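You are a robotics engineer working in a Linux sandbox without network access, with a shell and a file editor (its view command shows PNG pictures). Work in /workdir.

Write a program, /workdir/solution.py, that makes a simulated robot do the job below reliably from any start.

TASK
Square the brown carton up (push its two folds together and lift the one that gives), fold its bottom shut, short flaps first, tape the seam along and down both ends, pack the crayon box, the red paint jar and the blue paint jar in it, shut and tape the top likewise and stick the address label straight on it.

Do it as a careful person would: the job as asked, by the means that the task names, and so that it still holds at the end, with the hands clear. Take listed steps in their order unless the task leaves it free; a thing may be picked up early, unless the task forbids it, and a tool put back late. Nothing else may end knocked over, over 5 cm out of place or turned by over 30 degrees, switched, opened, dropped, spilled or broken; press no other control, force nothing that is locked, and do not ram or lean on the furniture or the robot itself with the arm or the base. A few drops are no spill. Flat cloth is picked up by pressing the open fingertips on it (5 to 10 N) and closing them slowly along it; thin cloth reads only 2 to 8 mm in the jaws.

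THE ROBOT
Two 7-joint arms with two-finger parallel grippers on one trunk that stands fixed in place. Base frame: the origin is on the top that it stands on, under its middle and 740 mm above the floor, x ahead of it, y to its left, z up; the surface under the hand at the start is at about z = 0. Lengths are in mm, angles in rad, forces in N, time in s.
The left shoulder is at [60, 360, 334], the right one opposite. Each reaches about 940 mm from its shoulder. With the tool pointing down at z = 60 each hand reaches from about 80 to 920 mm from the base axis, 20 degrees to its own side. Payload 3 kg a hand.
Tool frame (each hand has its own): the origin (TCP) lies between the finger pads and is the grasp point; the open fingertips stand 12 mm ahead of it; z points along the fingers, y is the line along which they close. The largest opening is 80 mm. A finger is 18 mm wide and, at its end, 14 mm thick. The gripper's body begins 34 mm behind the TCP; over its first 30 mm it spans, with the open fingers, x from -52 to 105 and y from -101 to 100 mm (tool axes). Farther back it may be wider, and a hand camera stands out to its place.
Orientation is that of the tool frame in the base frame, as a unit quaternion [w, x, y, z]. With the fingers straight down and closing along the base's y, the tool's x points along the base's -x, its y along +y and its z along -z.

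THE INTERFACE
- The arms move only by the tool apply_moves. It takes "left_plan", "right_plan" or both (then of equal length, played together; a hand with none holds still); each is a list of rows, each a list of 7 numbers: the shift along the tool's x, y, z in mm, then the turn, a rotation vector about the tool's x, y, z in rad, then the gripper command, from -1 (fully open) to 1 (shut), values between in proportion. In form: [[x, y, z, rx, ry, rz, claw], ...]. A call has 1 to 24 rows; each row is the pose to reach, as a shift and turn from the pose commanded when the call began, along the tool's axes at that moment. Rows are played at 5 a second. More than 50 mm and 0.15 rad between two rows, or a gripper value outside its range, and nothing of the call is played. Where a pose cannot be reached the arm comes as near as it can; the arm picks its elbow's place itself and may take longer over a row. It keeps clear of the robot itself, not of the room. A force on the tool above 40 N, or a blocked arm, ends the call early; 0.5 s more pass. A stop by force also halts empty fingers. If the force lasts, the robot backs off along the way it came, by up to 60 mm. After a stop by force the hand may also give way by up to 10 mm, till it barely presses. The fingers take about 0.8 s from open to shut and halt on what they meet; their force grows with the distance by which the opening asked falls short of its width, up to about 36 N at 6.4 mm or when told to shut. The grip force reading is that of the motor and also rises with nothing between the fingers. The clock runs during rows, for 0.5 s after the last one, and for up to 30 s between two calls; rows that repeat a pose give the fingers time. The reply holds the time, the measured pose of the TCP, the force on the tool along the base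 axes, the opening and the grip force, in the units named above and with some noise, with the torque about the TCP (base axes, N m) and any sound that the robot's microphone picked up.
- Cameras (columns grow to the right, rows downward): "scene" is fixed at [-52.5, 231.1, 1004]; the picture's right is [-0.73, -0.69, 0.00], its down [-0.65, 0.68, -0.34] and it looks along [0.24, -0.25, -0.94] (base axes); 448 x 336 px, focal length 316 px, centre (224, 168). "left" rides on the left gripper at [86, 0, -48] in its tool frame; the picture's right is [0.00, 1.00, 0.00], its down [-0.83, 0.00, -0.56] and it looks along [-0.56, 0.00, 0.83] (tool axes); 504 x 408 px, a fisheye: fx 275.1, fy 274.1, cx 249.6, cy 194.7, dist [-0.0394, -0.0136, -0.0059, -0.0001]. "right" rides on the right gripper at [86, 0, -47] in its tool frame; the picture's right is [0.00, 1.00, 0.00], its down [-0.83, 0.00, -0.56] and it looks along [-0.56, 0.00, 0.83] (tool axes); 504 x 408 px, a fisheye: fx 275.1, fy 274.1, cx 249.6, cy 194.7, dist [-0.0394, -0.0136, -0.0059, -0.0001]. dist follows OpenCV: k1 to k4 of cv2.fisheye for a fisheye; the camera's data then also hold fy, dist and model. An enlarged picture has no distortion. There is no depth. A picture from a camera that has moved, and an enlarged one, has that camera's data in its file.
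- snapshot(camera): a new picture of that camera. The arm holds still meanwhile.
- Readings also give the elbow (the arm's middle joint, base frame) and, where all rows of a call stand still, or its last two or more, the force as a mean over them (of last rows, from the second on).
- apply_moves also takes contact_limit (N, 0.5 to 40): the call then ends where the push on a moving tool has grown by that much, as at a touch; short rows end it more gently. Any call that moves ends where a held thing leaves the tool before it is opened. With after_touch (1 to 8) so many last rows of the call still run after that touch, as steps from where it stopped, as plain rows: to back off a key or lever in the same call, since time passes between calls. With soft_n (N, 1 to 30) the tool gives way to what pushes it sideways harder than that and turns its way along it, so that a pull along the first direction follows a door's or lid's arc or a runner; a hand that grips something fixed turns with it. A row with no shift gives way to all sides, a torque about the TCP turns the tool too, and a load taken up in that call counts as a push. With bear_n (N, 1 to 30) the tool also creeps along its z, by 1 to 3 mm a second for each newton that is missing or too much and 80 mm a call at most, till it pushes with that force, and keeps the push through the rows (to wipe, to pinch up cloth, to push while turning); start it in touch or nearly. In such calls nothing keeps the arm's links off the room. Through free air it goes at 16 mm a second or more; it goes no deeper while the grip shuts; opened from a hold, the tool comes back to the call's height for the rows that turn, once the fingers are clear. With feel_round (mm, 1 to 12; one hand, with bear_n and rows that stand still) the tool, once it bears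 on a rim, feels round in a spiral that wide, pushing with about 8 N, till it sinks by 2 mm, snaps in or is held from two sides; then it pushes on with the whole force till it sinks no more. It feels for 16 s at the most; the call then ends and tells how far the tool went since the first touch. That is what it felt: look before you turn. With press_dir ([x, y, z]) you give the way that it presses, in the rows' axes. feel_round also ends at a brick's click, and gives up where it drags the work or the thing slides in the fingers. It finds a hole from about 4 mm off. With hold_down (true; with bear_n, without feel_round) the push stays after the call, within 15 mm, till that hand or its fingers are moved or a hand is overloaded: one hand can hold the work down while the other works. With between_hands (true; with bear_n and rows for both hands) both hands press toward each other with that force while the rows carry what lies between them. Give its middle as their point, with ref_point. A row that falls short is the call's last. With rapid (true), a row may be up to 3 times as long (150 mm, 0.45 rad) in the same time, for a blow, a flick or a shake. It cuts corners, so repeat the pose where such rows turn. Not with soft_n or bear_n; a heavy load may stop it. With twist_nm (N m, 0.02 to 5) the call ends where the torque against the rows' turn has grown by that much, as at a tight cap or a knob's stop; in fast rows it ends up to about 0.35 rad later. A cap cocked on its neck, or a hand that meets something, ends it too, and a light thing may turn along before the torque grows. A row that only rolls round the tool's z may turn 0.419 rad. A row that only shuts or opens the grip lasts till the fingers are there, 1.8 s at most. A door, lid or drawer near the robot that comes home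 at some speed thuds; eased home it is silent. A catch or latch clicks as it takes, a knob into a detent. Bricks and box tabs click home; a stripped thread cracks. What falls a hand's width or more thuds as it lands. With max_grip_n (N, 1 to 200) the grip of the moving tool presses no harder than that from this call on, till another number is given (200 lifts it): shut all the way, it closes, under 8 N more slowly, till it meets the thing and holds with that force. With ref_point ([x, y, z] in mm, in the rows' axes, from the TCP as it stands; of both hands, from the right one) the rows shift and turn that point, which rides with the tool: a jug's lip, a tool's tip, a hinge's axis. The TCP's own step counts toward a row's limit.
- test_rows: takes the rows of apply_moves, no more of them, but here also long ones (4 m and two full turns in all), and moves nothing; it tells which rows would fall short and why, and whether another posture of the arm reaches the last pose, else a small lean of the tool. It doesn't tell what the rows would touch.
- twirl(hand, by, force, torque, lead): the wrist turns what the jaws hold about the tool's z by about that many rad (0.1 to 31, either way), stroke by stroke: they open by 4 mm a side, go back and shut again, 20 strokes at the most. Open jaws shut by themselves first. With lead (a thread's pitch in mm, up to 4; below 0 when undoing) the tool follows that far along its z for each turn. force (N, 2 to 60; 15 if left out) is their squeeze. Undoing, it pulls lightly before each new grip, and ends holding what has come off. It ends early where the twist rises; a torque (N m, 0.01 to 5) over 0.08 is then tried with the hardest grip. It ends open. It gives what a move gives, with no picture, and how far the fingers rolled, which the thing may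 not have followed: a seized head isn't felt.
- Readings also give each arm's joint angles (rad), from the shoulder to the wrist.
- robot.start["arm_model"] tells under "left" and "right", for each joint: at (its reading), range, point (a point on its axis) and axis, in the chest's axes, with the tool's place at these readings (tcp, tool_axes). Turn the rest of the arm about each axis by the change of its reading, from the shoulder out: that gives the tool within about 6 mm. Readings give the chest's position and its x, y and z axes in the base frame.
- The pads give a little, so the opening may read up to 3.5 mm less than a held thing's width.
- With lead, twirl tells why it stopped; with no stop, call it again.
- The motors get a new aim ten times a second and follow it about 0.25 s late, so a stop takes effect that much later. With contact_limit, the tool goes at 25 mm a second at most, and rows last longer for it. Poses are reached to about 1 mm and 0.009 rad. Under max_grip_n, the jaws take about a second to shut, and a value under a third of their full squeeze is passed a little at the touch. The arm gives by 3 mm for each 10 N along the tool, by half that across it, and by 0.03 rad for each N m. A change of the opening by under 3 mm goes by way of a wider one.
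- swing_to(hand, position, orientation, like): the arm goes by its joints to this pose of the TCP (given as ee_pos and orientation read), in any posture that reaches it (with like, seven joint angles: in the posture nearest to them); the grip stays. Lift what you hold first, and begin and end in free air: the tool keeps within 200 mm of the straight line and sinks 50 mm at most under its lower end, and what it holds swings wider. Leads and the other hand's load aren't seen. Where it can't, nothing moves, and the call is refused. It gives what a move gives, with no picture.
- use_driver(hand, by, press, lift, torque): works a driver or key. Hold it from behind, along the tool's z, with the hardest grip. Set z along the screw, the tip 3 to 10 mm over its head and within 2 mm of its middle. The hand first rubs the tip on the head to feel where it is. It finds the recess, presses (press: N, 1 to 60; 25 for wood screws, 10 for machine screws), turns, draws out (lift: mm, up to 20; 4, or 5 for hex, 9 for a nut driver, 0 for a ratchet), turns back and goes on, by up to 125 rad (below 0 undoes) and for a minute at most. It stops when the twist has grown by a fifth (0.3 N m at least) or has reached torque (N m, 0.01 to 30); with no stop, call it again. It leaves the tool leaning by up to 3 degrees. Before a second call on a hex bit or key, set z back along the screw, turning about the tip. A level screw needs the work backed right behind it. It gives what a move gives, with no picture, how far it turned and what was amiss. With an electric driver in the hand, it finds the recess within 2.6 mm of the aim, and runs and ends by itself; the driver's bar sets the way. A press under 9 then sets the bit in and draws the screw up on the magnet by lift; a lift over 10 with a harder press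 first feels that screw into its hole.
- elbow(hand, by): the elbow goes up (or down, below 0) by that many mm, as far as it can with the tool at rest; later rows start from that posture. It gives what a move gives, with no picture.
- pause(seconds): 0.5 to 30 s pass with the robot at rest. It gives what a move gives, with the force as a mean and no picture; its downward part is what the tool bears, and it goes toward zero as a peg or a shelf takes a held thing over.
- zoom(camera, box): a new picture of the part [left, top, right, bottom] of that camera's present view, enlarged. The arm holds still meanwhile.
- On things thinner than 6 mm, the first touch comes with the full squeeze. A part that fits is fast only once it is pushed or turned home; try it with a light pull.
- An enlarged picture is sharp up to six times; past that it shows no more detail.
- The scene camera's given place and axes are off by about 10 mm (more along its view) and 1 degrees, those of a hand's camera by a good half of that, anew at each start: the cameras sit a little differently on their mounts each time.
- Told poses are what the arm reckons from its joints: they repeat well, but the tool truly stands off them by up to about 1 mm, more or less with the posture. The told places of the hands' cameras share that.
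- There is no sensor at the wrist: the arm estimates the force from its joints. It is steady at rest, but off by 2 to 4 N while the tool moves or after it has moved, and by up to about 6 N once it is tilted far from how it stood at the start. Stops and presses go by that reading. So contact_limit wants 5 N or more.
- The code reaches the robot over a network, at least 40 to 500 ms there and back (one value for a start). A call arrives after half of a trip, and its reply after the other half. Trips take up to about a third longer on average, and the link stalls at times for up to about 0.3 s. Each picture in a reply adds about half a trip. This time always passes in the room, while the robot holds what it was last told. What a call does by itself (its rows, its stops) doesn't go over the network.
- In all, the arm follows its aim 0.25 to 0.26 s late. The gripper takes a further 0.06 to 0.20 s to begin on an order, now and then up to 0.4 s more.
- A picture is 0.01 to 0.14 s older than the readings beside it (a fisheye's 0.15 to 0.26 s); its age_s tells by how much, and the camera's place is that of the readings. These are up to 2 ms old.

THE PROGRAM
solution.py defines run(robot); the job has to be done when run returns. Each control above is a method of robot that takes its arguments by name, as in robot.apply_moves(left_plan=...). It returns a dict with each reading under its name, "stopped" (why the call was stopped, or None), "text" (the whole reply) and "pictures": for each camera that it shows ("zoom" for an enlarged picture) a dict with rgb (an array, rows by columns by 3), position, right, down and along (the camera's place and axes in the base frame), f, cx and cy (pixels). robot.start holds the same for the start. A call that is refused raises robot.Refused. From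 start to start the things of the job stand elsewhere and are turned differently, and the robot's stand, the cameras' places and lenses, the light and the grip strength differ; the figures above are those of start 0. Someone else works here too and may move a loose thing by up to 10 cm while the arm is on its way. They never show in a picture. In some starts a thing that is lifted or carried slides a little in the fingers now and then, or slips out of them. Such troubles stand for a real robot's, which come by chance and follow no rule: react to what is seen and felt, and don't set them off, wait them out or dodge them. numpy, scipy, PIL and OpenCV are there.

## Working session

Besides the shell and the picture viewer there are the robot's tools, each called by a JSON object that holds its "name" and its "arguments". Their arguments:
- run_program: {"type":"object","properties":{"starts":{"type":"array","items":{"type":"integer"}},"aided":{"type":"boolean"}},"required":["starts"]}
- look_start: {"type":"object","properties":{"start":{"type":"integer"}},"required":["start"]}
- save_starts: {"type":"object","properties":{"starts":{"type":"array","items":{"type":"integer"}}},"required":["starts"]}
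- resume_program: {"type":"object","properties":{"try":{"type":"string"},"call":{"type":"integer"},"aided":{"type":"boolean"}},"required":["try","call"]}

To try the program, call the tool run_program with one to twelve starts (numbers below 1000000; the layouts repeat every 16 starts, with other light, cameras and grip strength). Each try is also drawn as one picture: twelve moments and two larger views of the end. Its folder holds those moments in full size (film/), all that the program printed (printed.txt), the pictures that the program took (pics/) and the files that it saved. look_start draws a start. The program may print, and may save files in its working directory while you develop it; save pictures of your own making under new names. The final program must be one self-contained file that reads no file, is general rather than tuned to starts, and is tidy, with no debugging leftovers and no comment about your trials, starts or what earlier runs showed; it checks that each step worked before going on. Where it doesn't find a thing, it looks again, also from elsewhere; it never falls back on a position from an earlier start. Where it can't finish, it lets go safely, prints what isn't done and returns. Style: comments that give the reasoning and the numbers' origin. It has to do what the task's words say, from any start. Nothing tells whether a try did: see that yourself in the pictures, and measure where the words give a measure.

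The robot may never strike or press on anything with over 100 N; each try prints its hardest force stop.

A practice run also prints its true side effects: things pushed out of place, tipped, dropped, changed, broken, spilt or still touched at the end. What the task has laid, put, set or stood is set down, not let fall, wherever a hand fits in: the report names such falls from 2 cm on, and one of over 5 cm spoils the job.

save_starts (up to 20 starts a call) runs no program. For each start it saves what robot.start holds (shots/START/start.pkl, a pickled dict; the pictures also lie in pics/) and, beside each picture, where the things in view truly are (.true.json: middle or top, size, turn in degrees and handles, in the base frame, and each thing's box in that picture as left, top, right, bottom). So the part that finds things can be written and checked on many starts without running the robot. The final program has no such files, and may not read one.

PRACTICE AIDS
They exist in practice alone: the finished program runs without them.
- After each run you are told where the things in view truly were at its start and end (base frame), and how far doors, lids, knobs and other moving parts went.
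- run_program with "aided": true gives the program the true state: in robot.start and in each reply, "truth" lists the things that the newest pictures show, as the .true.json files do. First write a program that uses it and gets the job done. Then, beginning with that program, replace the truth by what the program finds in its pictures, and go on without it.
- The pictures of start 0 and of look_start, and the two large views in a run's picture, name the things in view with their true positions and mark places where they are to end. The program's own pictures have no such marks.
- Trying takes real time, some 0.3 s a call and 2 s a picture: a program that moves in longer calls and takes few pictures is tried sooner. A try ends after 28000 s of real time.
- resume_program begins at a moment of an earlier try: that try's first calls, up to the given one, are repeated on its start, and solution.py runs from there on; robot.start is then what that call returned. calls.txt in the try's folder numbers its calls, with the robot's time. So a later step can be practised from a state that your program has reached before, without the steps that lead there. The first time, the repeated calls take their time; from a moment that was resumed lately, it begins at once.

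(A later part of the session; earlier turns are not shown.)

```bash
cd /workdir && cat src/a_geom.py src/c_motion.py
```

```text
import collections
import copy
import itertools

import cv2
import numpy as np
from scipy.linalg import eigvalsh
from scipy.optimize import least_squares
from scipy.spatial.transform import Rotation

X, Y, Z = np.eye(3)
DEG = np.pi / 180
OTHER = {"left": "right", "right": "left"}


class Failed(Exception):
    """A step that could not be done; its text says which and why."""


class Slipped(Failed):
    """What a hand held has left its fingers."""


# ------------------------------------------------------------------ geometry
# Poses are 4x4 matrices in the base frame, lengths mm, angles rad.

def vec(*v):
    return np.array(v, float)


def unit(v):
    v = np.asarray(v, float)
    return v / np.linalg.norm(v, axis=-1, keepdims=True)


def norm(v):
    return np.linalg.norm(v, axis=-1)


def level(angle):
    return vec(np.cos(angle), np.sin(angle), 0)


def wrap(a, period=2 * np.pi):
    return (a + period / 2) % period - period / 2


def turn(axis, angle):
    return Rotation.from_rotvec(np.asarray(axis, float) * angle).as_matrix()


def rotvec(R):
    return Rotation.from_matrix(R).as_rotvec()


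def pose(p=(0, 0, 0), R=None):
    T = np.eye(4)
    T[:3, 3] = p
    if R is not None:
        T[:3, :3] = R
    return T


def flat_pose(x, y, yaw, z=0.0):
    return pose((x, y, z), turn(Z, yaw))


def yaw_of(T):
    return np.arctan2(T[1, 0], T[0, 0])


def inv(T):
    return pose(-T[:3, :3].T @ T[:3, 3], T[:3, :3].T)


def at(T, p):
    """The point(s) p of frame T, in the base frame."""
    return np.asarray(p, float) @ T[:3, :3].T + T[:3, 3]


def moved(T, d):
    return pose(T[:3, 3] + d, T[:3, :3])


def about(point, axis, angle):
    """The rigid turn about a line."""
    R = turn(axis, angle)
    return pose(point - R @ point, R)


def axes(z, x=None, y=None):
    """Right-handed axes with this z, and x (or y) as near to the given one as it can be."""
    z = unit(z)
    if x is None:
        x = np.cross(y, z)
    y = unit(np.cross(z, x))
    return np.column_stack([np.cross(y, z), y, z])


def placed(R, local, world):
    """The pose with axes R whose point `local` lies at `world`."""
    return pose(np.asarray(world, float) - R @ np.asarray(local, float), R)


def between(A, B, s):
    w = rotvec(B[:3, :3] @ A[:3, :3].T)
    return pose(A[:3, 3] + s * (B[:3, 3] - A[:3, 3]), turn(w, s) @ A[:3, :3])


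def gap(A, B):
    """Distance and angle between two poses."""
    return norm(A[:3, 3] - B[:3, 3]), norm(rotvec(A[:3, :3].T @ B[:3, :3]))


def steps_between(A, B, mm, rad):
    d, a = gap(A, B)
    return max(1, int(np.ceil(max(d / mm, a / rad) - 1e-6)))


def densify(poses, mm, rad):
    out = [poses[0]]
    for A, B in zip(poses, poses[1:]):
        n = steps_between(A, B, mm, rad)
        out += [between(A, B, k / n) for k in range(1, n + 1)]
    return out


# Each shape tells its distance from points, and how far rays go before they enter it.

def first_hit(near, far):
    """Where rays enter the overlap of the spans (last axis) in which they are inside a shape."""
    near, far = near.max(-1), far.min(-1)
    return np.where((near < far) & (near > 0), near, np.inf)


class Block:
    """A box, given by its bounds in frame T."""

    def __init__(self, low, high, T=np.eye(4)):
        low, high = vec(*low), vec(*high)
        self.R, self.centre, self.half = T[:3, :3], at(T, (low + high) / 2), (high - low) / 2

    def distance(self, p):
        d = np.abs((p - self.centre) @ self.R) - self.half
        return norm(np.maximum(d, 0)) + np.minimum(d.max(-1), 0)

    def entry(self, origin, rays):
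        way = rays @ self.R + 1e-12
        middle, half = (self.centre - origin) @ self.R / way, self.half / np.abs(way)
        return first_hit(middle - half, middle + half)

    def edges(self, spacing):
        """Points along the edges, each with its edge's direction."""
        for axis, a, b in itertools.product(range(3), (-1, 1), (-1, 1)):
            n = int(2 * self.half[axis] / spacing)
            for k in range(n):
                corner = np.roll([(2 * k + 1) / n - 1, a, b], axis) * self.half
                yield self.centre + self.R @ corner, self.R[:, axis]


class Post:
    """An upright cylinder."""

    def __init__(self, xy, radius, foot, top):
        self.xy, self.radius = vec(*xy[:2]), radius
        self.middle, self.half = (top + foot) / 2, (top - foot) / 2

    def distance(self, p):
        d = np.stack([norm(p[..., :2] - self.xy) - self.radius,
                      np.abs(p[..., 2] - self.middle) - self.half], -1)
        return norm(np.maximum(d, 0)) + np.minimum(d.max(-1), 0)

    def entry(self, origin, rays):
        to_axis, level, steep = self.xy - origin[:2], norm(rays[..., :2]) + 1e-12, rays[..., 2] + 1e-12
        nearest = rays[..., :2] @ to_axis / level
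        chord = np.sqrt(np.maximum(self.radius ** 2 - to_axis @ to_axis + nearest ** 2, 0))
        middle = np.stack([nearest / level, (self.middle - origin[2]) / steep], -1)
        half = np.stack([chord / level, self.half / np.abs(steep)], -1)
        return first_hit(middle - half, middle + half)

    def edges(self, spacing):
        for end, a in itertools.product((-1, 1), np.arange(0, 2 * np.pi, min(spacing / self.radius, 0.3))):
            out = vec(np.cos(a), np.sin(a), 0)
            yield vec(*self.xy, self.middle + end * self.half) + self.radius * out, np.cross(Z, out)


class Balls:
    """A set of spheres, as which an arm is drawn."""

    def __init__(self, centres, radii):
        self.centres, self.radii = centres, radii

    def distance(self, p):
        d2 = (p ** 2).sum(-1)[..., None] - 2 * p @ self.centres.T + (self.centres ** 2).sum(-1)
        return (np.sqrt(np.maximum(d2, 0)) - self.radii).min(-1)

    def entry(self, origin, rays):
        nearest = rays @ (self.centres - origin).T
        chord = np.sqrt(np.maximum(self.radii ** 2 - norm(self.centres - origin) ** 2 + nearest ** 2, 0))
        return first_hit((nearest - chord)[..., None], (nearest + chord)[..., None]).min(-1)


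class Thing:
    """Shapes that stand together at the pose T (None while it is unknown). The thing is found
    by the outline of its `marked` shapes; the `plain` ones only take room. `tints` lists the tints
    that all marked shapes may have, or holds such a list for each."""

    def __init__(self, name, tints, marked, plain=(), T=None):
        self.name, self.tints, self.marked, self.plain, self.T = name, tints, list(marked), list(plain), T

    def distance(self, p):
        own = at(inv(self.T), p)
        return np.min([shape.distance(own) for shape in self.marked + self.plain], 0)

    def entry(self, origin, rays, shapes=None):
        origin, rays = at(inv(self.T), origin), rays @ self.T[:3, :3]
        shapes = self.marked + self.plain if shapes is None else shapes
        return np.min([shape.entry(origin, rays) for shape in shapes], 0, initial=np.inf)

    def edges(self, spacing):
        """Points along the marked shapes' edges, the edges' directions and the shapes' numbers."""
        points, ways, owners = zip(*[(*edge, k) for k, shape in enumerate(self.marked) for edge in shape.edges(spacing)])
        return at(self.T, points), ways @ self.T[:3, :3].T, np.array(owners)

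    def middle(self):
        points = self.edges(15)[0]
        return (points.min(0) + points.max(0)) / 2

    def size(self):
        return np.ptp(self.edges(15)[0], axis=0).max()


HAND_BALLS = hand_balls()
NO_LOAD = np.zeros((0, 4))
TIP = 12.4      # from the TCP to the fingertips
Way = collections.namedtuple("Way", "track margin merit number")


class Arm:
    """What is known of one arm: its latest readings and the pose and opening last ordered."""

    def __init__(self, name, start):
        chest = pose(start["chest position"], np.array(start["chest axes"]).T)
        self.name, self.chain = name, Chain(start["arm_model"][name], chest)
        self.read(start)
        self.aim, self.opening = self.T.copy(), min(self.width, 80.0)
        self.held, self.held_at = None, None    # a thing, and the tool's pose in that thing's frame
        self.load = NO_LOAD                     # the same thing as spheres in the tool frame

    def read(self, reply):
        def get(key):
            return np.array(reply[f"{self.name}_{key}"], float)
        self.T = pose(get("ee_pos"), Rotation.from_quat(np.roll(get("orientation"), -1)).as_matrix())
        self.q, self.force, self.moment = get("joint angles"), get("ft_force"), get("moment")
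        self.width = float(get("grip_width"))

    def on_tool(self, opening=None, fingers=True, load=None):
        """Spheres that ride on the tool. A finger is 14 mm thick at its end and 26 at its root."""
        half = (self.opening if opening is None else opening) / 2
        tips = [(0, s * (half + y), z, r) for s in (-1, 1)
                for y, z, r in ((7, 3, 10), (10, -12, 11), (17, -27, 13))]
        return np.vstack([HAND_BALLS] + [tips] * fingers + [self.load if load is None else load])

    def as_obstacle(self, track=None):
        """The room that the arm takes now, or all along a track of postures."""
        centres, radii = self.chain.balls(self.q if track is None else track, self.on_tool(self.width))
        return Balls(centres.reshape(-1, 3), np.tile(radii, len(centres)))


def poses_of(path):
    return [step[0] if isinstance(step, tuple) else step for step in path]


class Motion:
    """Moves both arms among the known obstacles."""

    def __init__(self, robot):
        self.robot = robot
        self.arm = {hand: Arm(hand, robot.start) for hand in OTHER}
        self.heard = []
        self.random = np.random.default_rng(0)
        self.things = []
        # Where the arms may not go: the wall behind the table, the wall to its right, the shelf
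        # over it, and the unseen room above and behind the robot.
        far = 3000
        self.room = [Block((735, -far, 0), (far, far, far)), Block((-far, -far, 0), (far, -1070, far)),
                     Block((450, -far, 712), (far, far, far)), Block((-far, -far, 980), (far, far, far)),
                     Block((-far, -far, 0), (-400, far, far))]
        # The robot's own fixed parts: the camera mast (it leans back by 1 in 4), its foot and
        # bracket, and the arms' feet.
        heights = np.arange(100, 1150, 35.0)
        mast = np.column_stack([np.maximum(25 - heights / 4, -165), 0 * heights, heights])
        self.frame = [Balls(mast, np.where(heights > 850, 100.0, 24.0)), Post((0, 0), 50, 0, 90),
                      Block((-150, -32, 75), (72, 32, 112))]
        for arm in self.arm.values():
            foot = arm.chain.shoulder * (1, 1, 0)
            self.frame += [Post(foot, 74, 0, 140), Block((-155, -95, 0), (-35, 95, 90), pose(foot))]

    # -------------------------------------------------------------- planning

    def clearance(self, hand, Q, skip=(), extra=(), other=True, **tool):
        """Least distance (mm) of each posture from the table, the robot and the things."""
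        arm = self.arm[hand]
        P, r = arm.chain.balls(Q, arm.on_tool(**tool))
        near_shoulder, beyond_elbow = 8, 17     # counts of Chain's spheres, from the foot out
        own = norm(P[:, beyond_elbow:, None] - P[:, None, :near_shoulder])
        least = (own - r[beyond_elbow:, None] - r[:near_shoulder]).min((1, 2))
        P, r = P[:, near_shoulder - 2:], r[near_shoulder - 2:]
        shapes = self.frame + self.room + list(extra) + [self.arm[OTHER[hand]].as_obstacle()] * other
        shapes += [thing for thing in self.things if thing not in skip]
        free = P[..., 2]
        for shape in shapes:
            free = np.minimum(free, shape.distance(P))
        return np.minimum(least, (free - r).min(1))

    def ways_along(self, hand, path, **how):
        """Ways for the arm to follow a path of tool poses: their joint tracks, margins and merits.
        A margin is the least clearance in mm, and no more than 100 mm for each radian left to a
        joint's stop. Tracks of low agility have little merit: the real arm strays from them."""
        arm = self.arm[hand]
        chain = arm.chain
        seeds = np.vstack([arm.q, self.random.uniform(chain.low, chain.high, (100, 7))])
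        tracks = chain.all_postures(path[0], seeds)[:, None]
        for T in densify(path, 30, 0.15)[1:]:
            if len(tracks):
                Q, error = chain.solve(tracks[:, -1], T, 5)
                smooth = (error < 0.5) & (np.abs(Q - tracks[:, -1]).max(1) < 0.55)
                tracks = np.concatenate([tracks, Q[:, None]], 1)[smooth]
        if not len(tracks):
            return []
        Q, shape = tracks.reshape(-1, 7), tracks.shape[:2]
        play = np.minimum(tracks - chain.low, chain.high - tracks).min((1, 2))
        margin = np.minimum(self.clearance(hand, Q, **how).reshape(shape).min(1), 100 * play)
        ease = np.minimum(margin, np.minimum(chain.agility(Q).reshape(shape).min(1) / 3, 25))
        merit = ease + 15 * np.minimum(play, 0.5) - 2 * norm(tracks[:, 0] - arm.q) - 2 * np.abs(tracks[:, :, 2]).mean(1)
        return zip(tracks, margin, merit)

    def swept(self, hand, path):
        """The room that the arm will take when it follows a path from where it is."""
        arm = self.arm[hand]
        track = [arm.q]
        for T in densify([arm.aim] + path, 40, 0.2)[1:]:
            track.append(arm.chain.solve(track[-1], T, 8)[0][0])
        return arm.as_obstacle(np.array(track))

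    def route(self, hand, goal):
        """Postures from the present one to the goal with free straight ways between them: directly,
        else with the tool raised at both ends, else by two random trees grown toward each other."""
        arm = self.arm[hand]
        ends = np.array([arm.q, goal])
        at_ends = self.clearance(hand, ends)

        def reach(a, b):
            """How much of the way from a to b is free: by 25 mm, or less close to a tight end."""
            s = np.linspace(0, 1, 2 + int(np.abs(b - a).max() / 0.04))
            Q = a + s[:, None] * (b - a)
            needed = np.minimum(25, (at_ends - 2 + 15 * norm(Q[:, None] - ends)).min(1))
            blocked = np.flatnonzero(self.clearance(hand, Q) < needed)
            return s[max(blocked[0] - 2, 0)] if len(blocked) else 1.0

        def grow(tree, target, stride):
            branch = min(tree, key=lambda b: norm(b[-1] - target))
            step = (target - branch[-1]) * min(1, stride / (norm(target - branch[-1]) + 1e-9))
            part = reach(branch[-1], branch[-1] + step)
            if part > 0:
                tree.append(branch + [branch[-1] + part * step])
            return part

        def raised(q, height):
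            T = arm.chain.tool_pose(q)
            for z in np.arange(T[2, 3], height, 40):
                q = arm.chain.solve(q, moved(T, Z * (z + 40 - T[2, 3])), 6)[0][0]
            return np.clip(q, arm.chain.low + 0.15, arm.chain.high - 0.15)

        def shortened(way):
            for _ in range(4):
                way = [a + s * (b - a) for a, b in zip(way, way[1:]) for s in (0, 0.5)] + way[-1:]
                short, i = [way[0]], 0
                while i < len(way) - 1:
                    i = next(j for j in range(len(way) - 1, i, -1) if j == i + 1 or reach(way[i], way[j]) == 1)
                    short.append(way[i])
                way = short[::-1]
            return way

        if reach(*ends) == 1:
            return list(ends)
        for height in (200, 280, 360, 440):
            way = [ends[0], raised(ends[0], height), raised(ends[1], height), ends[1]]
            if all(reach(a, b) == 1 for a, b in zip(way, way[1:])):
                return shortened(way)
        trees = [[[ends[0]]], [[ends[1]]]]
        for k in range(1500):
            mine, theirs = trees[k % 2], trees[1 - k % 2]
            middle = ends[0] + self.random.uniform() * (ends[1] - ends[0])
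            sample = middle + self.random.normal(0, min(0.3 + k / 200, 1.5), 7)
            sample = np.clip(sample, arm.chain.low + 0.1, arm.chain.high - 0.1)
            if grow(mine, sample, 0.9) > 0 and grow(theirs, mine[-1][-1], np.inf) == 1:
                return shortened(trees[0][-1] + trees[1][-1][-2::-1])
        return None

    # -------------------------------------------------------------- moving

    def note(self, reply):
        """Take in a reply; gives why the robot stopped, or None."""
        self.clock = reply["t"]  #DEV
        for arm in self.arm.values():
            arm.read(reply)
        for line in reply["text"].splitlines():
            if line.startswith("heard:"):
                self.heard += line[6:].replace(",", " ").split()
        return reply["stopped"]

    def check_hold(self, stopped):
        if stopped and "left the tool" in stopped:
            raise Slipped("a thing slipped out of the fingers")

    def swing(self, hand, q, T=None):
        """Go to a posture by the joints, in pieces short enough that swing_to takes them straight."""
        arm = self.arm[hand]
        first = arm.q
        n = max(1, int(np.ceil(np.abs((q - first) * (1, 1, 1, 1, 0.7, 0.7, 0.3)).max() / 0.7)))
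        for k in range(1, n + 1):
            like = first + (q - first) * k / n
            goal = T if k == n and T is not None else arm.chain.tool_pose(like)
            turned = np.roll(Rotation.from_matrix(goal[:3, :3]).as_quat(), 1)
            try:
                stopped = self.note(self.robot.swing_to(hand=hand, position=goal[:3, 3].tolist(),
                                                        orientation=turned.tolist(), like=like.tolist()))
            except self.robot.Refused as why:
                log("refused", hand, like, why)  #DEV
                return False
            arm.aim = arm.T.copy() if stopped else goal
            log("swing", hand, arm.T[:3, 3], "q", arm.q, "off", np.abs(arm.q - like).max(), stopped, level=1 if stopped or np.abs(arm.q - like).max() > 0.15 else 2)  #DEV
            self.check_hold(stopped)
            if stopped or np.abs(arm.q - like).max() > 0.35:
                return False
        return True

    def go_to(self, hand, q, T=None):
        """Go to a posture round the obstacles; tells whether the arm got there."""
        way = self.route(hand, q)
        return bool(way) and all(self.swing(hand, p) for p in way[1:-1]) and self.swing(hand, q, T)

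    def choices(self, hand, paths, least=0.0, **how):
        """Ways to follow one of several paths that do the same work, best first."""
        ways = [Way(*way, number) for number, path in enumerate(paths)
                for way in self.ways_along(hand, poses_of(path), **how)]
        ways.sort(key=lambda way: -way.merit)
        log("choices", hand, len(ways), ways and (round(max(ways, key=lambda w: w.merit).margin), dev_why(self, hand, max(ways, key=lambda w: w.merit).track, **how)), level=2 if any(w.margin > least + 5 for w in ways) else 1)  #DEV
        return [way for way in ways if way.margin > least]

    def travel(self, hand, *paths, **how):
        """Bring the hand through free air to the first pose of one of the paths, in a posture
        from which the rest of it can be followed, and give that path's number."""
        for attempt in range(8):
            ways = self.choices(hand, paths, **how)
            if ways:
                way = ways[attempt // 2 * 3 % len(ways)]
                if self.go_to(hand, way.track[0], poses_of(paths[way.number])[0]):
                    return way.number
        raise Failed(f"the {hand} hand found no way to {np.round(poses_of(paths[0])[0][:3, 3])}")

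    def apart(self, left, right):
        """Least distance between the arms while they run along two tracks in step."""
        balls = []
        for arm, track in zip(self.arm.values(), (left, right)):
            steps = np.linspace(0, len(track) - 1, 9).round().astype(int)
            balls.append(arm.chain.balls(track[steps], arm.on_tool()))
        (A, a), (B, b) = balls
        return (norm(A[:, :, None] - B[:, None]) - a[:, None] - b).min()

    def travel_both(self, paths, **how):
        """Like travel, for work that the hands do together; `paths` holds each hand's choices."""
        for attempt in range(6):
            ways = [self.choices(hand, paths[hand], other=False, **how)[attempt // 3 * 2:][:10] for hand in OTHER]
            pairs = [(self.apart(a.track, b.track), a, b) for a, b in itertools.product(*ways)]
            pairs = [p for p in pairs if p[0] > 0]
            if not pairs:
                continue
            chosen = dict(zip(OTHER, max(pairs, key=lambda p: min(p[0], 30) + p[1].merit + p[2].merit)[1:]))
            # The hand whose place is the freer of the other arm goes first.
            room = {"left": self.apart(chosen["left"].track[:1], self.arm["right"].q[None]),
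                    "right": self.apart(self.arm["left"].q[None], chosen["right"].track[:1])}
            order = sorted(OTHER, key=room.get, reverse=True)
            if room[order[0]] < 25:
                self.park(order[1])
            if all(self.go_to(h, chosen[h].track[0], poses_of(paths[h][chosen[h].number])[0]) for h in order):
                return {hand: way.number for hand, way in chosen.items()}
        raise Failed("the hands found no way to their work")

    def park(self, hand):
        """Hold the hand high in front of its own shoulder, out of the other's way."""
        side = 1 if hand == "left" else -1
        self.travel(hand, [pose((400, 480 * side, 400), axes(-Z, x=-X))])

    def follow(self, speed=150.0, spin=0.7, dwell=0, left=None, right=None, **options):
        """Lead the tools along their paths, in step with each other, at `speed` mm/s and `spin`
        rad/s at most. A path holds poses, or pairs of a pose and the jaws' opening. Gives why
        the robot stopped, or None."""
        paths = {}
        for h, path in (("left", left), ("right", right)):
            if path is not None:
                paths[h] = [(self.arm[h].aim, self.arm[h].opening)]
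                for step in path:
                    paths[h].append(step if isinstance(step, tuple) else (step, paths[h][-1][1]))
        rows = {h: [] for h in paths}
        for i in range(1, min(map(len, paths.values()))):
            n = max(steps_between(p[i - 1][0], p[i][0], speed / 5, spin / 5) for p in paths.values())
            for h, p in paths.items():
                (A, a), (B, b) = p[i - 1], p[i]
                rows[h] += [(between(A, B, k / n), a + (b - a) * k / n) for k in range(1, n + 1)]
        rows = {h: r + r[-1:] * dwell for h, r in rows.items()}
        for first in range(0, min(map(len, rows.values())), 24):
            plans = {}
            for h in rows:
                arm = self.arm[h]
                steps = [(inv(arm.aim) @ T, opening) for T, opening in rows[h][first:first + 24]]
                plans[h + "_plan"] = [[*S[:3, 3].tolist(), *rotvec(S[:3, :3]).tolist(),
                                       float(np.clip(1 - opening / 40, -1, 1))] for S, opening in steps]
                arm.aim, arm.opening = rows[h][first + len(steps) - 1]
            stopped = self.note(self.robot.apply_moves(**plans, **options))
            for h in rows:
                arm = self.arm[h]
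                log("rows", h, "t", self.clock, arm.T[:3, 3], "err", arm.T[:3, 3] - arm.aim[:3, 3], gap(arm.T, arm.aim)[1], "F", arm.force, "w", arm.width, "q", arm.q, stopped, level=1 if stopped else 2)  #DEV
                off, askew = gap(arm.T, arm.aim)
                if not stopped and "bear_n" not in options and (off > 14 or askew > 0.12):
                    stopped = "the arm fell short"
                if stopped or "bear_n" in options:
                    arm.aim = arm.T.copy()
            if stopped:
                self.check_hold(stopped)
                return stopped
        return None

    def move(self, hand, *path, **options):
        """Follow a path with one hand; a stop is a failure."""
        self.move_both(**{hand: path}, **options)

    def move_both(self, **options):
        stopped = self.follow(**options)
        if stopped:
            raise Failed(f"a move was stopped ({stopped})")

    def shift(self, hand, d, **options):
        self.move(hand, moved(self.arm[hand].aim, d), **options)

    def touch(self, hand, d, speed=15):
        """Shift by d, but only till the tool meets something; tells whether it did."""
        return bool(self.follow(**{hand: [moved(self.arm[hand].aim, d)]}, speed=speed, contact_limit=5))

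    def grip(self, hand, opening, **options):
        """Set the jaws' opening in mm; gives the opening that they came to."""
        arm = self.arm[hand]
        if opening != arm.opening or options:
            arm.opening = float(opening)
            self.follow(**{hand: [arm.aim]}, **options)
        return arm.width

    def take(self, hand, thing, width, load=NO_LOAD):
        """Shut the jaws on a thing of this width; the pads give, so it may read 3.5 mm less."""
        arm = self.arm[hand]
        self.grip(hand, 0)
        log("take", thing.name, arm.width)  #DEV
        if MOCK: arm.width = width  #DEV
        if not max(width - 3.5, width / 3) < arm.width < width + 2:
            self.grip(hand, min(width + 24, 80))
            raise Failed(f"the jaws missed the {thing.name}")
        arm.held, arm.held_at, arm.load = thing, inv(thing.T) @ arm.aim, load
        self.things.remove(thing)

    def let_go(self, hand, opening, T):
        """Open the jaws, and expect what they held at the pose T."""
        arm = self.arm[hand]
        self.grip(hand, opening)
        arm.held.T = T
        self.things.append(arm.held)
        arm.held, arm.load = None, NO_LOAD

    def rest(self, seconds=0.5):
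        self.note(self.robot.pause(seconds=seconds))
```

```bash
cd /workdir && cat src/b_kin.py src/d_view.py src/e_things.py
```

```text
# ------------------------------------------------------------------ the arm's shape and joints

def hand_balls():
    """The gripper without its fingers as spheres (x, y, z, r) in the tool frame. The outer
    bounds are the stated ones; the parts within them were measured in pictures of the hand."""
    body = [(0, y, z, 21) for y in np.linspace(-81, 81, 9) for z in (-54, -78)]
    corners = [(x, y, -42, 9) for x in (-9, 9) for y in (-93, 93)]
    back_box = [(-37, y, z, 17) for y in (-6, 6) for z in (-58, -74)]
    camera = [(89, 0, -52, 19), (66, 0, -66, 10), (46, 0, -76, 12)]
    flange = [(0, 0, -92, 34), (0, 0, -135, 48)]
    plug_and_grip = [(0, y, -120, 24) for y in (-68, 68)]
    return np.array(body + corners + back_box + camera + flange + plug_and_grip, float)


class Chain:
    """One arm's kinematics from robot.start["arm_model"]; works on many postures at once."""

    def __init__(self, model, chest):
        self.q0 = vec(*model["at"])
        self.low, self.high = np.array(model["range"]).T
        self.point = at(chest, model["point"])
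        self.axis = unit(np.array(model["axis"]) @ chest[:3, :3].T)
        tool_axes = Rotation.from_matrix(np.array(model["tool_axes"]).T).as_matrix()
        self.tool = chest @ pose(model["tcp"], tool_axes)
        self.cross = np.array([np.cross(a, np.eye(3)).T for a in self.axis])
        self.shoulder = self.point[1]
        # Links as spheres: tubes of 60 mm radius, joint housings 65 mm to either side. The arms
        # mirror each other: the forearm's thin half runs on the side toward the other arm.
        p, a = self.point, self.axis
        upper, fore = unit(p[2] - p[1]), a[4] * np.sign(a[4] @ (p[4] - p[3]))
        back = -self.tool[:3, 2]
        at_elbow, at_wrist = -np.sign(self.shoulder[1]) * a[[3, 5]]
        balls = [(0, p[1] + s * a[1], 64) for s in (-65, 0, 65)]
        balls += [(0, p[1] - s * Z, 62) for s in (80, 150)]
        balls += [(1, p[1] + s * upper, 60) for s in (110, 170, 225)]
        balls += [(2, (p[2] + p[3]) / 2 - 40 * upper + 35 * at_elbow, 60)]
        balls += [(2, p[3] + s * at_elbow, 58) for s in (-55, 0, 55)]
        balls += [(3, (p[3] + p[4]) / 2 - 152 * fore - 35 * at_elbow, 60)]
        balls += [(4, p[4] - s * fore, 58) for s in (300, 250, 200)]
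        balls += [(4, p[4] - s * fore + d * at_wrist, r) for s, d, r in ((140, 55, 42), (75, 80, 40), (0, 80, 54))]
        balls += [(5, p[4] + 10 * at_wrist, 56)]
        balls += [(5, p[6] + s * back, 48) for s in (70, 110, 145)]
        self.link = np.array([b[0] for b in balls])
        self.centre = np.array([b[1] for b in balls])
        self.radius = np.array([b[2] for b in balls], float)

    def links(self, Q):
        """Turn (n,7,3,3) and shift (n,7,3) of each link from the model's posture."""
        d = np.atleast_2d(Q) - self.q0
        s, c = np.sin(d)[..., None, None], np.cos(d)[..., None, None]
        own = np.eye(3) + s * self.cross + (1 - c) * (self.cross @ self.cross)
        shift = self.point - (own @ self.point[..., None])[..., 0]
        R, t = own.copy(), shift.copy()
        for j in range(1, 7):
            R[:, j] = R[:, j - 1] @ own[:, j]
            t[:, j] = t[:, j - 1] + (R[:, j - 1] @ shift[:, j, :, None])[..., 0]
        return R, t

    def tools(self, R, t):
        return R[:, 6] @ self.tool[:3, :3], R[:, 6] @ self.tool[:3, 3] + t[:, 6]

    def tool_pose(self, q):
        Rt, pt = self.tools(*self.links(q))
        return pose(pt[0], Rt[0])

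    def jacobians(self, R, t):
        """How each joint shifts and turns the tool, as (n,7,6); a radian counts as 300 mm."""
        a = (R @ self.axis[..., None])[..., 0]
        p = (R @ self.point[..., None])[..., 0] + t
        return np.concatenate([np.cross(a, self.tools(R, t)[1][:, None] - p), 300 * a], -1)

    def agility(self, Q):
        """How far (mm) a radian of joint motion takes the tool in its worst direction."""
        return np.linalg.svd(self.jacobians(*self.links(Q)), compute_uv=False)[:, -1]

    def solve(self, Q, T, rounds):
        """Least joint change from each posture in Q to the pose T; also the error left, in mm."""
        Q = np.atleast_2d(Q).copy()
        for k in range(rounds + 1):
            R, t = self.links(Q)
            Rt, pt = self.tools(R, t)
            e = np.hstack([T[:3, 3] - pt, 300 * rotvec(T[:3, :3] @ Rt.transpose(0, 2, 1))])
            if k == rounds or np.abs(e).max() < 0.05:
                return Q, norm(e)
            J = self.jacobians(R, t)
            step = (J @ np.linalg.solve(J.transpose(0, 2, 1) @ J + 25 * np.eye(6), e[..., None]))[..., 0]
            step *= np.minimum(1, 0.5 / (np.abs(step).max(1, keepdims=True) + 1e-9))
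            Q = np.clip(Q + step, self.low, self.high)

    def all_postures(self, T, seeds):
        """Postures that reach the pose T, some 0.1 rad apart. With seven joints they form curves,
        which are walked along from the solutions that the seeds lead to."""
        found = np.zeros((0, 7))
        Q, error = self.solve(seeds, T, 40)
        while True:
            known = len(found)
            for q in Q[error < 0.5]:
                if np.abs(found - q).max(1).min(initial=1) > 0.07:
                    found = np.vstack([found, q])
            new = found[known:]
            if not len(new):
                return found
            idle = 0.16 * np.linalg.svd(self.jacobians(*self.links(new)))[0][:, :, -1]
            Q, error = self.solve(np.clip(np.vstack([new + idle, new - idle]), self.low, self.high), T, 6)

    def balls(self, Q, on_tool):
        """Centres (n,m,3) and radii of the links' spheres, followed by those on the tool."""
        R, t = self.links(Q)
        Rt, pt = self.tools(R, t)
        arm = (R[:, self.link] @ self.centre[..., None])[..., 0] + t[:, self.link]
        hand = on_tool[:, :3] @ Rt.transpose(0, 2, 1) + pt[:, None]
        return np.concatenate([arm, hand], 1), np.concatenate([self.radius, on_tool[:, 3]])


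# ------------------------------------------------------------------ pictures

class View:
    """A picture with its camera. `fix` is the camera's true pose in its told frame, and `robot`
    holds the robot's shapes as they stood."""

    def __init__(self, picture, fix=np.eye(4), robot=()):
        self.rgb, self.robot = np.asarray(picture["rgb"], np.uint8), list(robot)
        told_axes = np.array([picture["right"], picture["down"], picture["along"]], float).T
        self.told = pose(picture["position"], Rotation.from_matrix(told_axes).as_matrix())
        self.T = self.told @ fix
        self.f = vec(picture["f"], picture.get("fy", picture["f"]))
        self.centre = vec(picture["cx"], picture["cy"]) - 0.5     # pixel n spans n to n + 1
        self.dist = picture["dist"] if picture.get("model") == "fisheye" else None

    def bend(self, angle):
        return angle * np.polyval([*self.dist[::-1], 1], angle ** 2)

    def pixel(self, p):
        """Where points show; those behind the camera or outside the lens come out far off."""
        c = (np.asarray(p, float) - self.T[:3, 3]) @ self.T[:3, :3]
        out = norm(c[..., :2]) + 1e-9
        angle = np.arctan2(out, c[..., 2])
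        radius = np.tan(angle) if self.dist is None else self.bend(angle)
        return c[..., :2] * (np.where(angle < 1.05, radius, 99) / out)[..., None] * self.f + self.centre

    def own_ray(self, uv):
        n = (np.asarray(uv, float) - self.centre) / self.f
        if self.dist is not None:
            angles = np.linspace(0, 1.3, 400)
            radius = norm(n)[..., None] + 1e-9
            n = n * np.tan(np.interp(radius, self.bend(angles), angles)) / radius
        return unit(np.concatenate([n, np.ones_like(n[..., :1])], -1))

    def sees(self, p, others=()):
        """Which points lie in the picture, hidden neither by the robot nor by the other things."""
        uv, eye = self.pixel(p), self.T[:3, 3]
        shown = ((uv > 2) & (uv < vec(*self.rgb.shape[1::-1]) - 3)).all(-1)
        for shape in self.robot + list(others):
            shown &= shape.entry(eye, unit(p - eye)) > norm(p - eye) - 3
        return shown

    def logarithms(self):
        """The picture as logarithms of red, green and blue; adding 8 damps the grain in the dark."""
        return np.log(cv2.GaussianBlur(self.rgb.astype(np.float32), (0, 0), 0.7) + 8)

    def colour(self, p, image=None):
        """The picture's values at a grid (rows, columns, 3) of points."""
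        image = self.rgb if image is None else image
        return cv2.remap(image.astype(np.float32), self.pixel(p).astype(np.float32), None, cv2.INTER_LINEAR)


def grid(T, xs, ys):
    """Points of frame T's x-y plane, as (len(ys), len(xs), 3)."""
    x, y = np.meshgrid(xs, ys)
    return at(T, np.stack([x, y, 0 * x], -1))


def table_matches(a, b, points, shown_a, shown_b):
    """Marks on the table that two views share, as rays in each camera's own frame. Both views
    are redrawn as seen from above, where they differ by a small shift only."""
    def detail(view):
        grey = np.log(view.colour(points).mean(-1) + 10)
        return cv2.GaussianBlur(grey, (0, 0), 1.0) - cv2.GaussianBlur(grey, (0, 0), 6)

    half, reach = 11, 24        # a patch's half width, and the largest shift looked for, in cells
    one, two = detail(a), detail(b)
    both = cv2.erode((shown_a & shown_b).astype(np.uint8), np.ones((35, 35)))
    inner = np.zeros_like(both)
    inner[half + reach:-half - reach, half + reach:-half - reach] = 1
    corners = cv2.goodFeaturesToTrack(one, 400, 1e-4, 10, mask=both * inner, blockSize=9)
    along, across = points[0, 1] - points[0, 0], points[1, 0] - points[0, 0]
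    pairs = []
    for u, v in [] if corners is None else corners.reshape(-1, 2).astype(int):
        def around(image, r):
            return image[v - r:v + r + 1, u - r:u + r + 1]
        score = cv2.matchTemplate(around(two, half + reach), around(one, half), cv2.TM_CCOEFF_NORMED)
        j, i = np.unravel_index(score.argmax(), score.shape)
        if not (3 <= min(i, j) and max(i, j) <= 2 * reach - 3):
            continue
        rival = score.copy()
        rival[j - 3:j + 4, i - 3:i + 4] = 0
        if score[j, i] > max(0.75, rival.max() + 0.06):
            s = score[j - 1:j + 2, i - 1:i + 2]
            slope = vec(s[1, 2] - s[1, 0], s[2, 1] - s[0, 1]) / 2
            mixed = (s[2, 2] + s[0, 0] - s[0, 2] - s[2, 0]) / 4
            curve = [[s[1, 2] + s[1, 0] - 2 * s[1, 1], mixed], [mixed, s[2, 1] + s[0, 1] - 2 * s[1, 1]]]
            du, dv = vec(i, j) - reach - np.clip(np.linalg.pinv(curve) @ slope, -1, 1)
            pairs.append((points[v, u], points[v, u] + du * along + dv * across))
    pairs = np.reshape(pairs, (-1, 2, 3))
    return a.own_ray(a.pixel(pairs[:, 0])), b.own_ray(b.pixel(pairs[:, 1]))


def mount_error(matches):
    """How a hand camera truly sits, from marks that must lie at one place in all its views.
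    A mark's height only shifts it along the line between the two cameras, so that part of the
    mismatch is weighed apart: marks on the table give both parts, others just one."""
    def mismatch(x):
        fix, parts = pose(x[:3], turn(x[3:], DEG)), []
        for a, b, *rays in matches:
            places, slopes = [], []
            for view, own in zip((a, b), rays):
                T = view.told @ fix
                ray = own @ T[:3, :3].T
                slopes.append(ray[:, :2] / ray[:, 2:])
                places.append(T[:2, 3] - T[2, 3] * slopes[-1])
            d, way = places[0] - places[1], unit(slopes[0] - slopes[1])
            parts += [d[:, 0] * way[:, 1] - d[:, 1] * way[:, 0], (d * way).sum(1)]
        return np.concatenate(parts)

    x = np.zeros(6)
    spread = vec(5, 5, 5, 0.6, 0.6, 0.6)        # the stated size of the error, mm and degrees
    for scale in (6, 3, 1.5, 0.8, 0.5, 0.5, 0.5):
        weight = 1 / scale / (1 + (mismatch(x) / scale) ** 2)
        x = least_squares(lambda y: np.r_[weight * mismatch(y), y / spread], x).x
    return pose(x[:3], turn(x[3:], DEG)), int((np.abs(mismatch(x)) < 0.7).sum())


class Outline:
    """Where a thing stands out from what lies behind it in a view: points, and the way out at each."""

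    def __init__(self, thing, view, others):
        eye = view.T[:3, 3]
        points, ways, owners = thing.edges(2 + thing.size() / 40)
        across, distance = np.cross(ways, unit(points - eye)), norm(points - eye)
        out = unit(across)
        depths = np.array([thing.entry(eye, unit(points + s * out - eye), thing.marked) - distance
                           for s in (-0.3, 0.3, -5, 5)])
        inner, outer, well_in, well_out = depths < 40
        out[outer] *= -1
        keep = (inner != outer) & ~np.where(outer, well_in, well_out) & (depths[:2].min(0) > -8)
        for p in (points - 2 * out, points + 2 * out):
            keep &= view.sees(p, others)
        keep &= thing.entry(eye, unit(points - eye), thing.plain) > distance - 3
        self.view, self.image = view, view.logarithms()
        self.tints = (np.ones((len(thing.marked), 1, 1)) * thing.tints)[owners[keep]].astype(np.float32)
        self.points, self.out = points[keep], out[keep]
        self.weight = norm(across[keep])        # an edge seen from its end counts for little
        self.pixel_size = distance[keep, None] / view.f[0]

    def contrast(self, moves, depth):
        """For each rigid move (n,4,4) of the thing and each point: by how much one of its tints is
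        stronger `depth` mm inside the outline than outside it."""
        side = self.out * np.maximum(depth, 1.5 * self.pixel_size)
        inside, outside = (p @ moves[:, :3, :3].transpose(0, 2, 1) + moves[:, None, :3, 3]
                           for p in (self.points - side, self.points + side))
        values = [cv2.remap(self.image, self.view.pixel(p).astype(np.float32), None, cv2.INTER_LINEAR,
                            borderValue=[np.nan] * 4) for p in (inside, outside)]
        return (self.tints @ np.nan_to_num(values[0] - values[1]).transpose(1, 2, 0)).max(1).T


def fit(thing, views, others, reach, spin, plane=np.eye(3)):
    """Shift the thing by up to `reach` mm along the x and y of `plane`, and turn it by up to `spin`
    about its z, to where its outline fits the views best; the search goes from coarse to fine.
    Gives that pose and its support: the share of the outline that is seen there, counted in the
    direction where it is least, so that a long edge alone can't vouch for a thing."""
    thing = copy.copy(thing)

    def outlines():
        return [o for o in (Outline(thing, view, others) for view in views) if len(o.points)]

    def moves(x):
        M = np.tile(np.eye(4), (len(x), 1, 1))
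        M[:, :3, :3] = turn(plane[:, 2], x[:, 2:] / radius)
        M[:, :3, 3] = middle - M[:, :3, :3] @ middle + x[:, :2] @ plane[:, :2].T
        return M

    def scores(x, depth):
        return np.concatenate([sum(np.tanh(o.contrast(moves(x[k:k + 2000]), depth)) @ o.weight for o in shown)
                               for k in range(0, len(x), 2000)])

    radius = norm(thing.edges(15)[0] - thing.middle()).mean()
    coarse = min(max(reach / 8, 2), radius / 5, 10)
    for step, last, span in ((coarse, 2, (reach, reach, spin * radius)), (1, 0.25, (4, 4, 4 * bool(spin)))):
        shown, middle = outlines(), thing.middle()
        if not shown:
            return thing.T, 0.0
        counts = np.ceil(vec(*span) / step).astype(int)
        x = step * np.array(list(itertools.product(*[range(-n, n + 1) for n in counts])))
        around = np.array(list(itertools.product(*[(-1, 0, 1) if n else (0,) for n in counts])))
        while step > last:
            x, step = x[np.argsort(-scores(x, step))[:30]], step / 2
            x = np.unique((x[:, None] + step * around).reshape(-1, 3).round(3), axis=0)
        thing.T = moves(x)[scores(x, step).argmax()] @ thing.T
    shown, freedoms = outlines(), 3 if spin else 2
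    seen, all_of_it = np.zeros((freedoms, freedoms)), np.eye(freedoms) / 2  # half a point's worth of doubt
    for o in shown:
        lever = np.cross(plane[:, 2], o.points - thing.middle()) / radius
        J = np.column_stack([o.out @ plane[:, :2], (o.out * lever).sum(1)])[:, :freedoms]
        found = np.any([o.contrast(np.eye(4)[None], depth)[0] > 0.5 for depth in (2, 2 + thing.size() / 80)], 0)
        seen, all_of_it = seen + J.T * o.weight * found @ J, all_of_it + J.T * o.weight @ J
    return thing.T, eigvalsh(seen, all_of_it)[0]


# ------------------------------------------------------------------ the things of the job
# Their sizes were measured in pictures. A tint weighs the logarithms of red, green and blue;
# with weights that sum to 0, shadows and wood grain drop out, and as only its step across an
# outline counts, so does a colour cast. Each is divided by about half of that step.

BROWN = vec(1, -0.6, -0.4) / 0.07
ORANGE = vec(1, 0, -1) / 0.3
RED = vec(1, -1.5, 0.5) / 0.3
BLUE = vec(-1, 0, 1) / 0.5
YELLOW = vec(-0.5, 1.5, -1) / 0.35
WHITE = vec(-1, 0, 1) / 0.15
BRIGHT = vec(0, 0, 1) / 0.3
BLACK = vec(-1, 0, 0) / 0.5
# Card in a glare is no browner than the table, only redder; against its own inside it differs in light.
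CARD = [BROWN, 6 * RED, 0.7 * BRIGHT, -0.7 * BRIGHT]

HALF_LONG, HALF_WIDE, FLAP = 104.0, 74.0, 71.0      # the carton outside, and a flap's length
HINGE = {"short": vec(102, 0, 44), "long": vec(72, 0, 48)}      # from the middle of the walls
SHUT, ON_FLAPS = 50.0, 119.0        # from there to a shut end, and to the tips of open flaps
BOARD_TOP = 6.0
ROLLER = vec(141.5, -50.5, 28)      # the middle of the tape gun's roller
LEAFLET_FACE = pose((0, -96.5, 0), turn(X, -29.3 * DEG))


class Carton(Thing):
    """Its frame lies on the table under its middle, x along the long walls. Its shape is told by
    quarters:     by how many quarter turns about x the end that is being worked on is off upright;
    walls:        the angle between the walls, which hinge at their inner faces (200 by 140 mm);
    short, long:  the angles of that end's flaps, in degrees from open (0) toward shut (90);
    lower:        the same for the flaps of the other end."""

    def __init__(self, **shape):
        super().__init__("carton", CARD, [])
        self.shape = {"quarters": 0, "walls": 90, "short": 0, "long": 0, "lower": 0}
        self.reshape(**shape)

    def reshape(self, **changes):
        self.shape = shape = {**self.shape, **changes}
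        across = 70 * level(shape["walls"] * DEG)
        self.height = across[1] + 4 if shape["quarters"] else SHUT if shape["lower"] else ON_FLAPS
        middle = pose(Z * self.height, turn(X, shape["quarters"] * np.pi / 2))
        walls = (("short", 70, flat_pose(100, 0, (shape["walls"] - 90) * DEG)),
                 ("long", 100, flat_pose(*across[:2], np.pi / 2)))
        self.marked = []
        for (kind, half, wall), side in itertools.product(walls, (0, np.pi)):
            sheet, up = middle @ flat_pose(0, 0, side) @ wall @ pose(2 * X), HINGE[kind][2]
            self.marked.append(Block((-2, -half, -up), (2, half, up), sheet))
            for end, angle in ((0, shape[kind]), (np.pi, shape["lower"])):
                flap = sheet @ pose(R=turn(X, end)) @ pose(Z * up, turn(Y, -angle * DEG))
                self.marked.append(Block((-2, 2 - half, 0), (2, half - 2, FLAP), flap))


def leaflet():
    """A sheet that leans back (toward y) on two fins."""
    return Thing("leaflet", [WHITE], [Block((-210, 0, 0), (210, 1.5, 304), LEAFLET_FACE)],
                 [Block((-185, -30, 0), (185, 0, 210), pose((0, 96, 0), turn(X, 26 * DEG)))])


def tape_gun():
    """Lying on its side, x toward its nose; the handle and the roll's hub are red, the roller black."""
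    return Thing("tape gun", [[RED], [RED], [BLACK]],
                 [Block((-153.5, -27, 15), (-25, -7.5, 44)), Post((37, 8), 37, 53.5, 54.5), Post(ROLLER, 11.5, 52, 53)],
                 [Post((37, 8), 54, 0, 53), Post(ROLLER, 16, 0, 51), Block((60, -55, 0), (135, 0, 51))])


def label():
    """x runs from the end that is pinched to the other."""
    return Thing("label", [BRIGHT], [Block((-45, -31, -0.3), (45, 31, 0.3))])


FEEDER = Block((-21, -58, -75), (93, 58, -1))       # under the label, which overhangs it by 24 mm


def goods_board():
    return Thing("goods board", [BROWN], [Block((-85, -80, 0), (85, 80, BOARD_TOP))])


def crayon_box():
    return Thing("crayon box", [YELLOW], [Block((-26, -47.5, 0), (26, 47.5, 22))])


def jar(name, tint):
    """Lid and paint have the same tint, but the paint shows only dimly through the glass."""
    return Thing(name, [tint], [Post((0, 0), 24, 31, 40)], [Post((0, 0), 22, 0, 28)])
```

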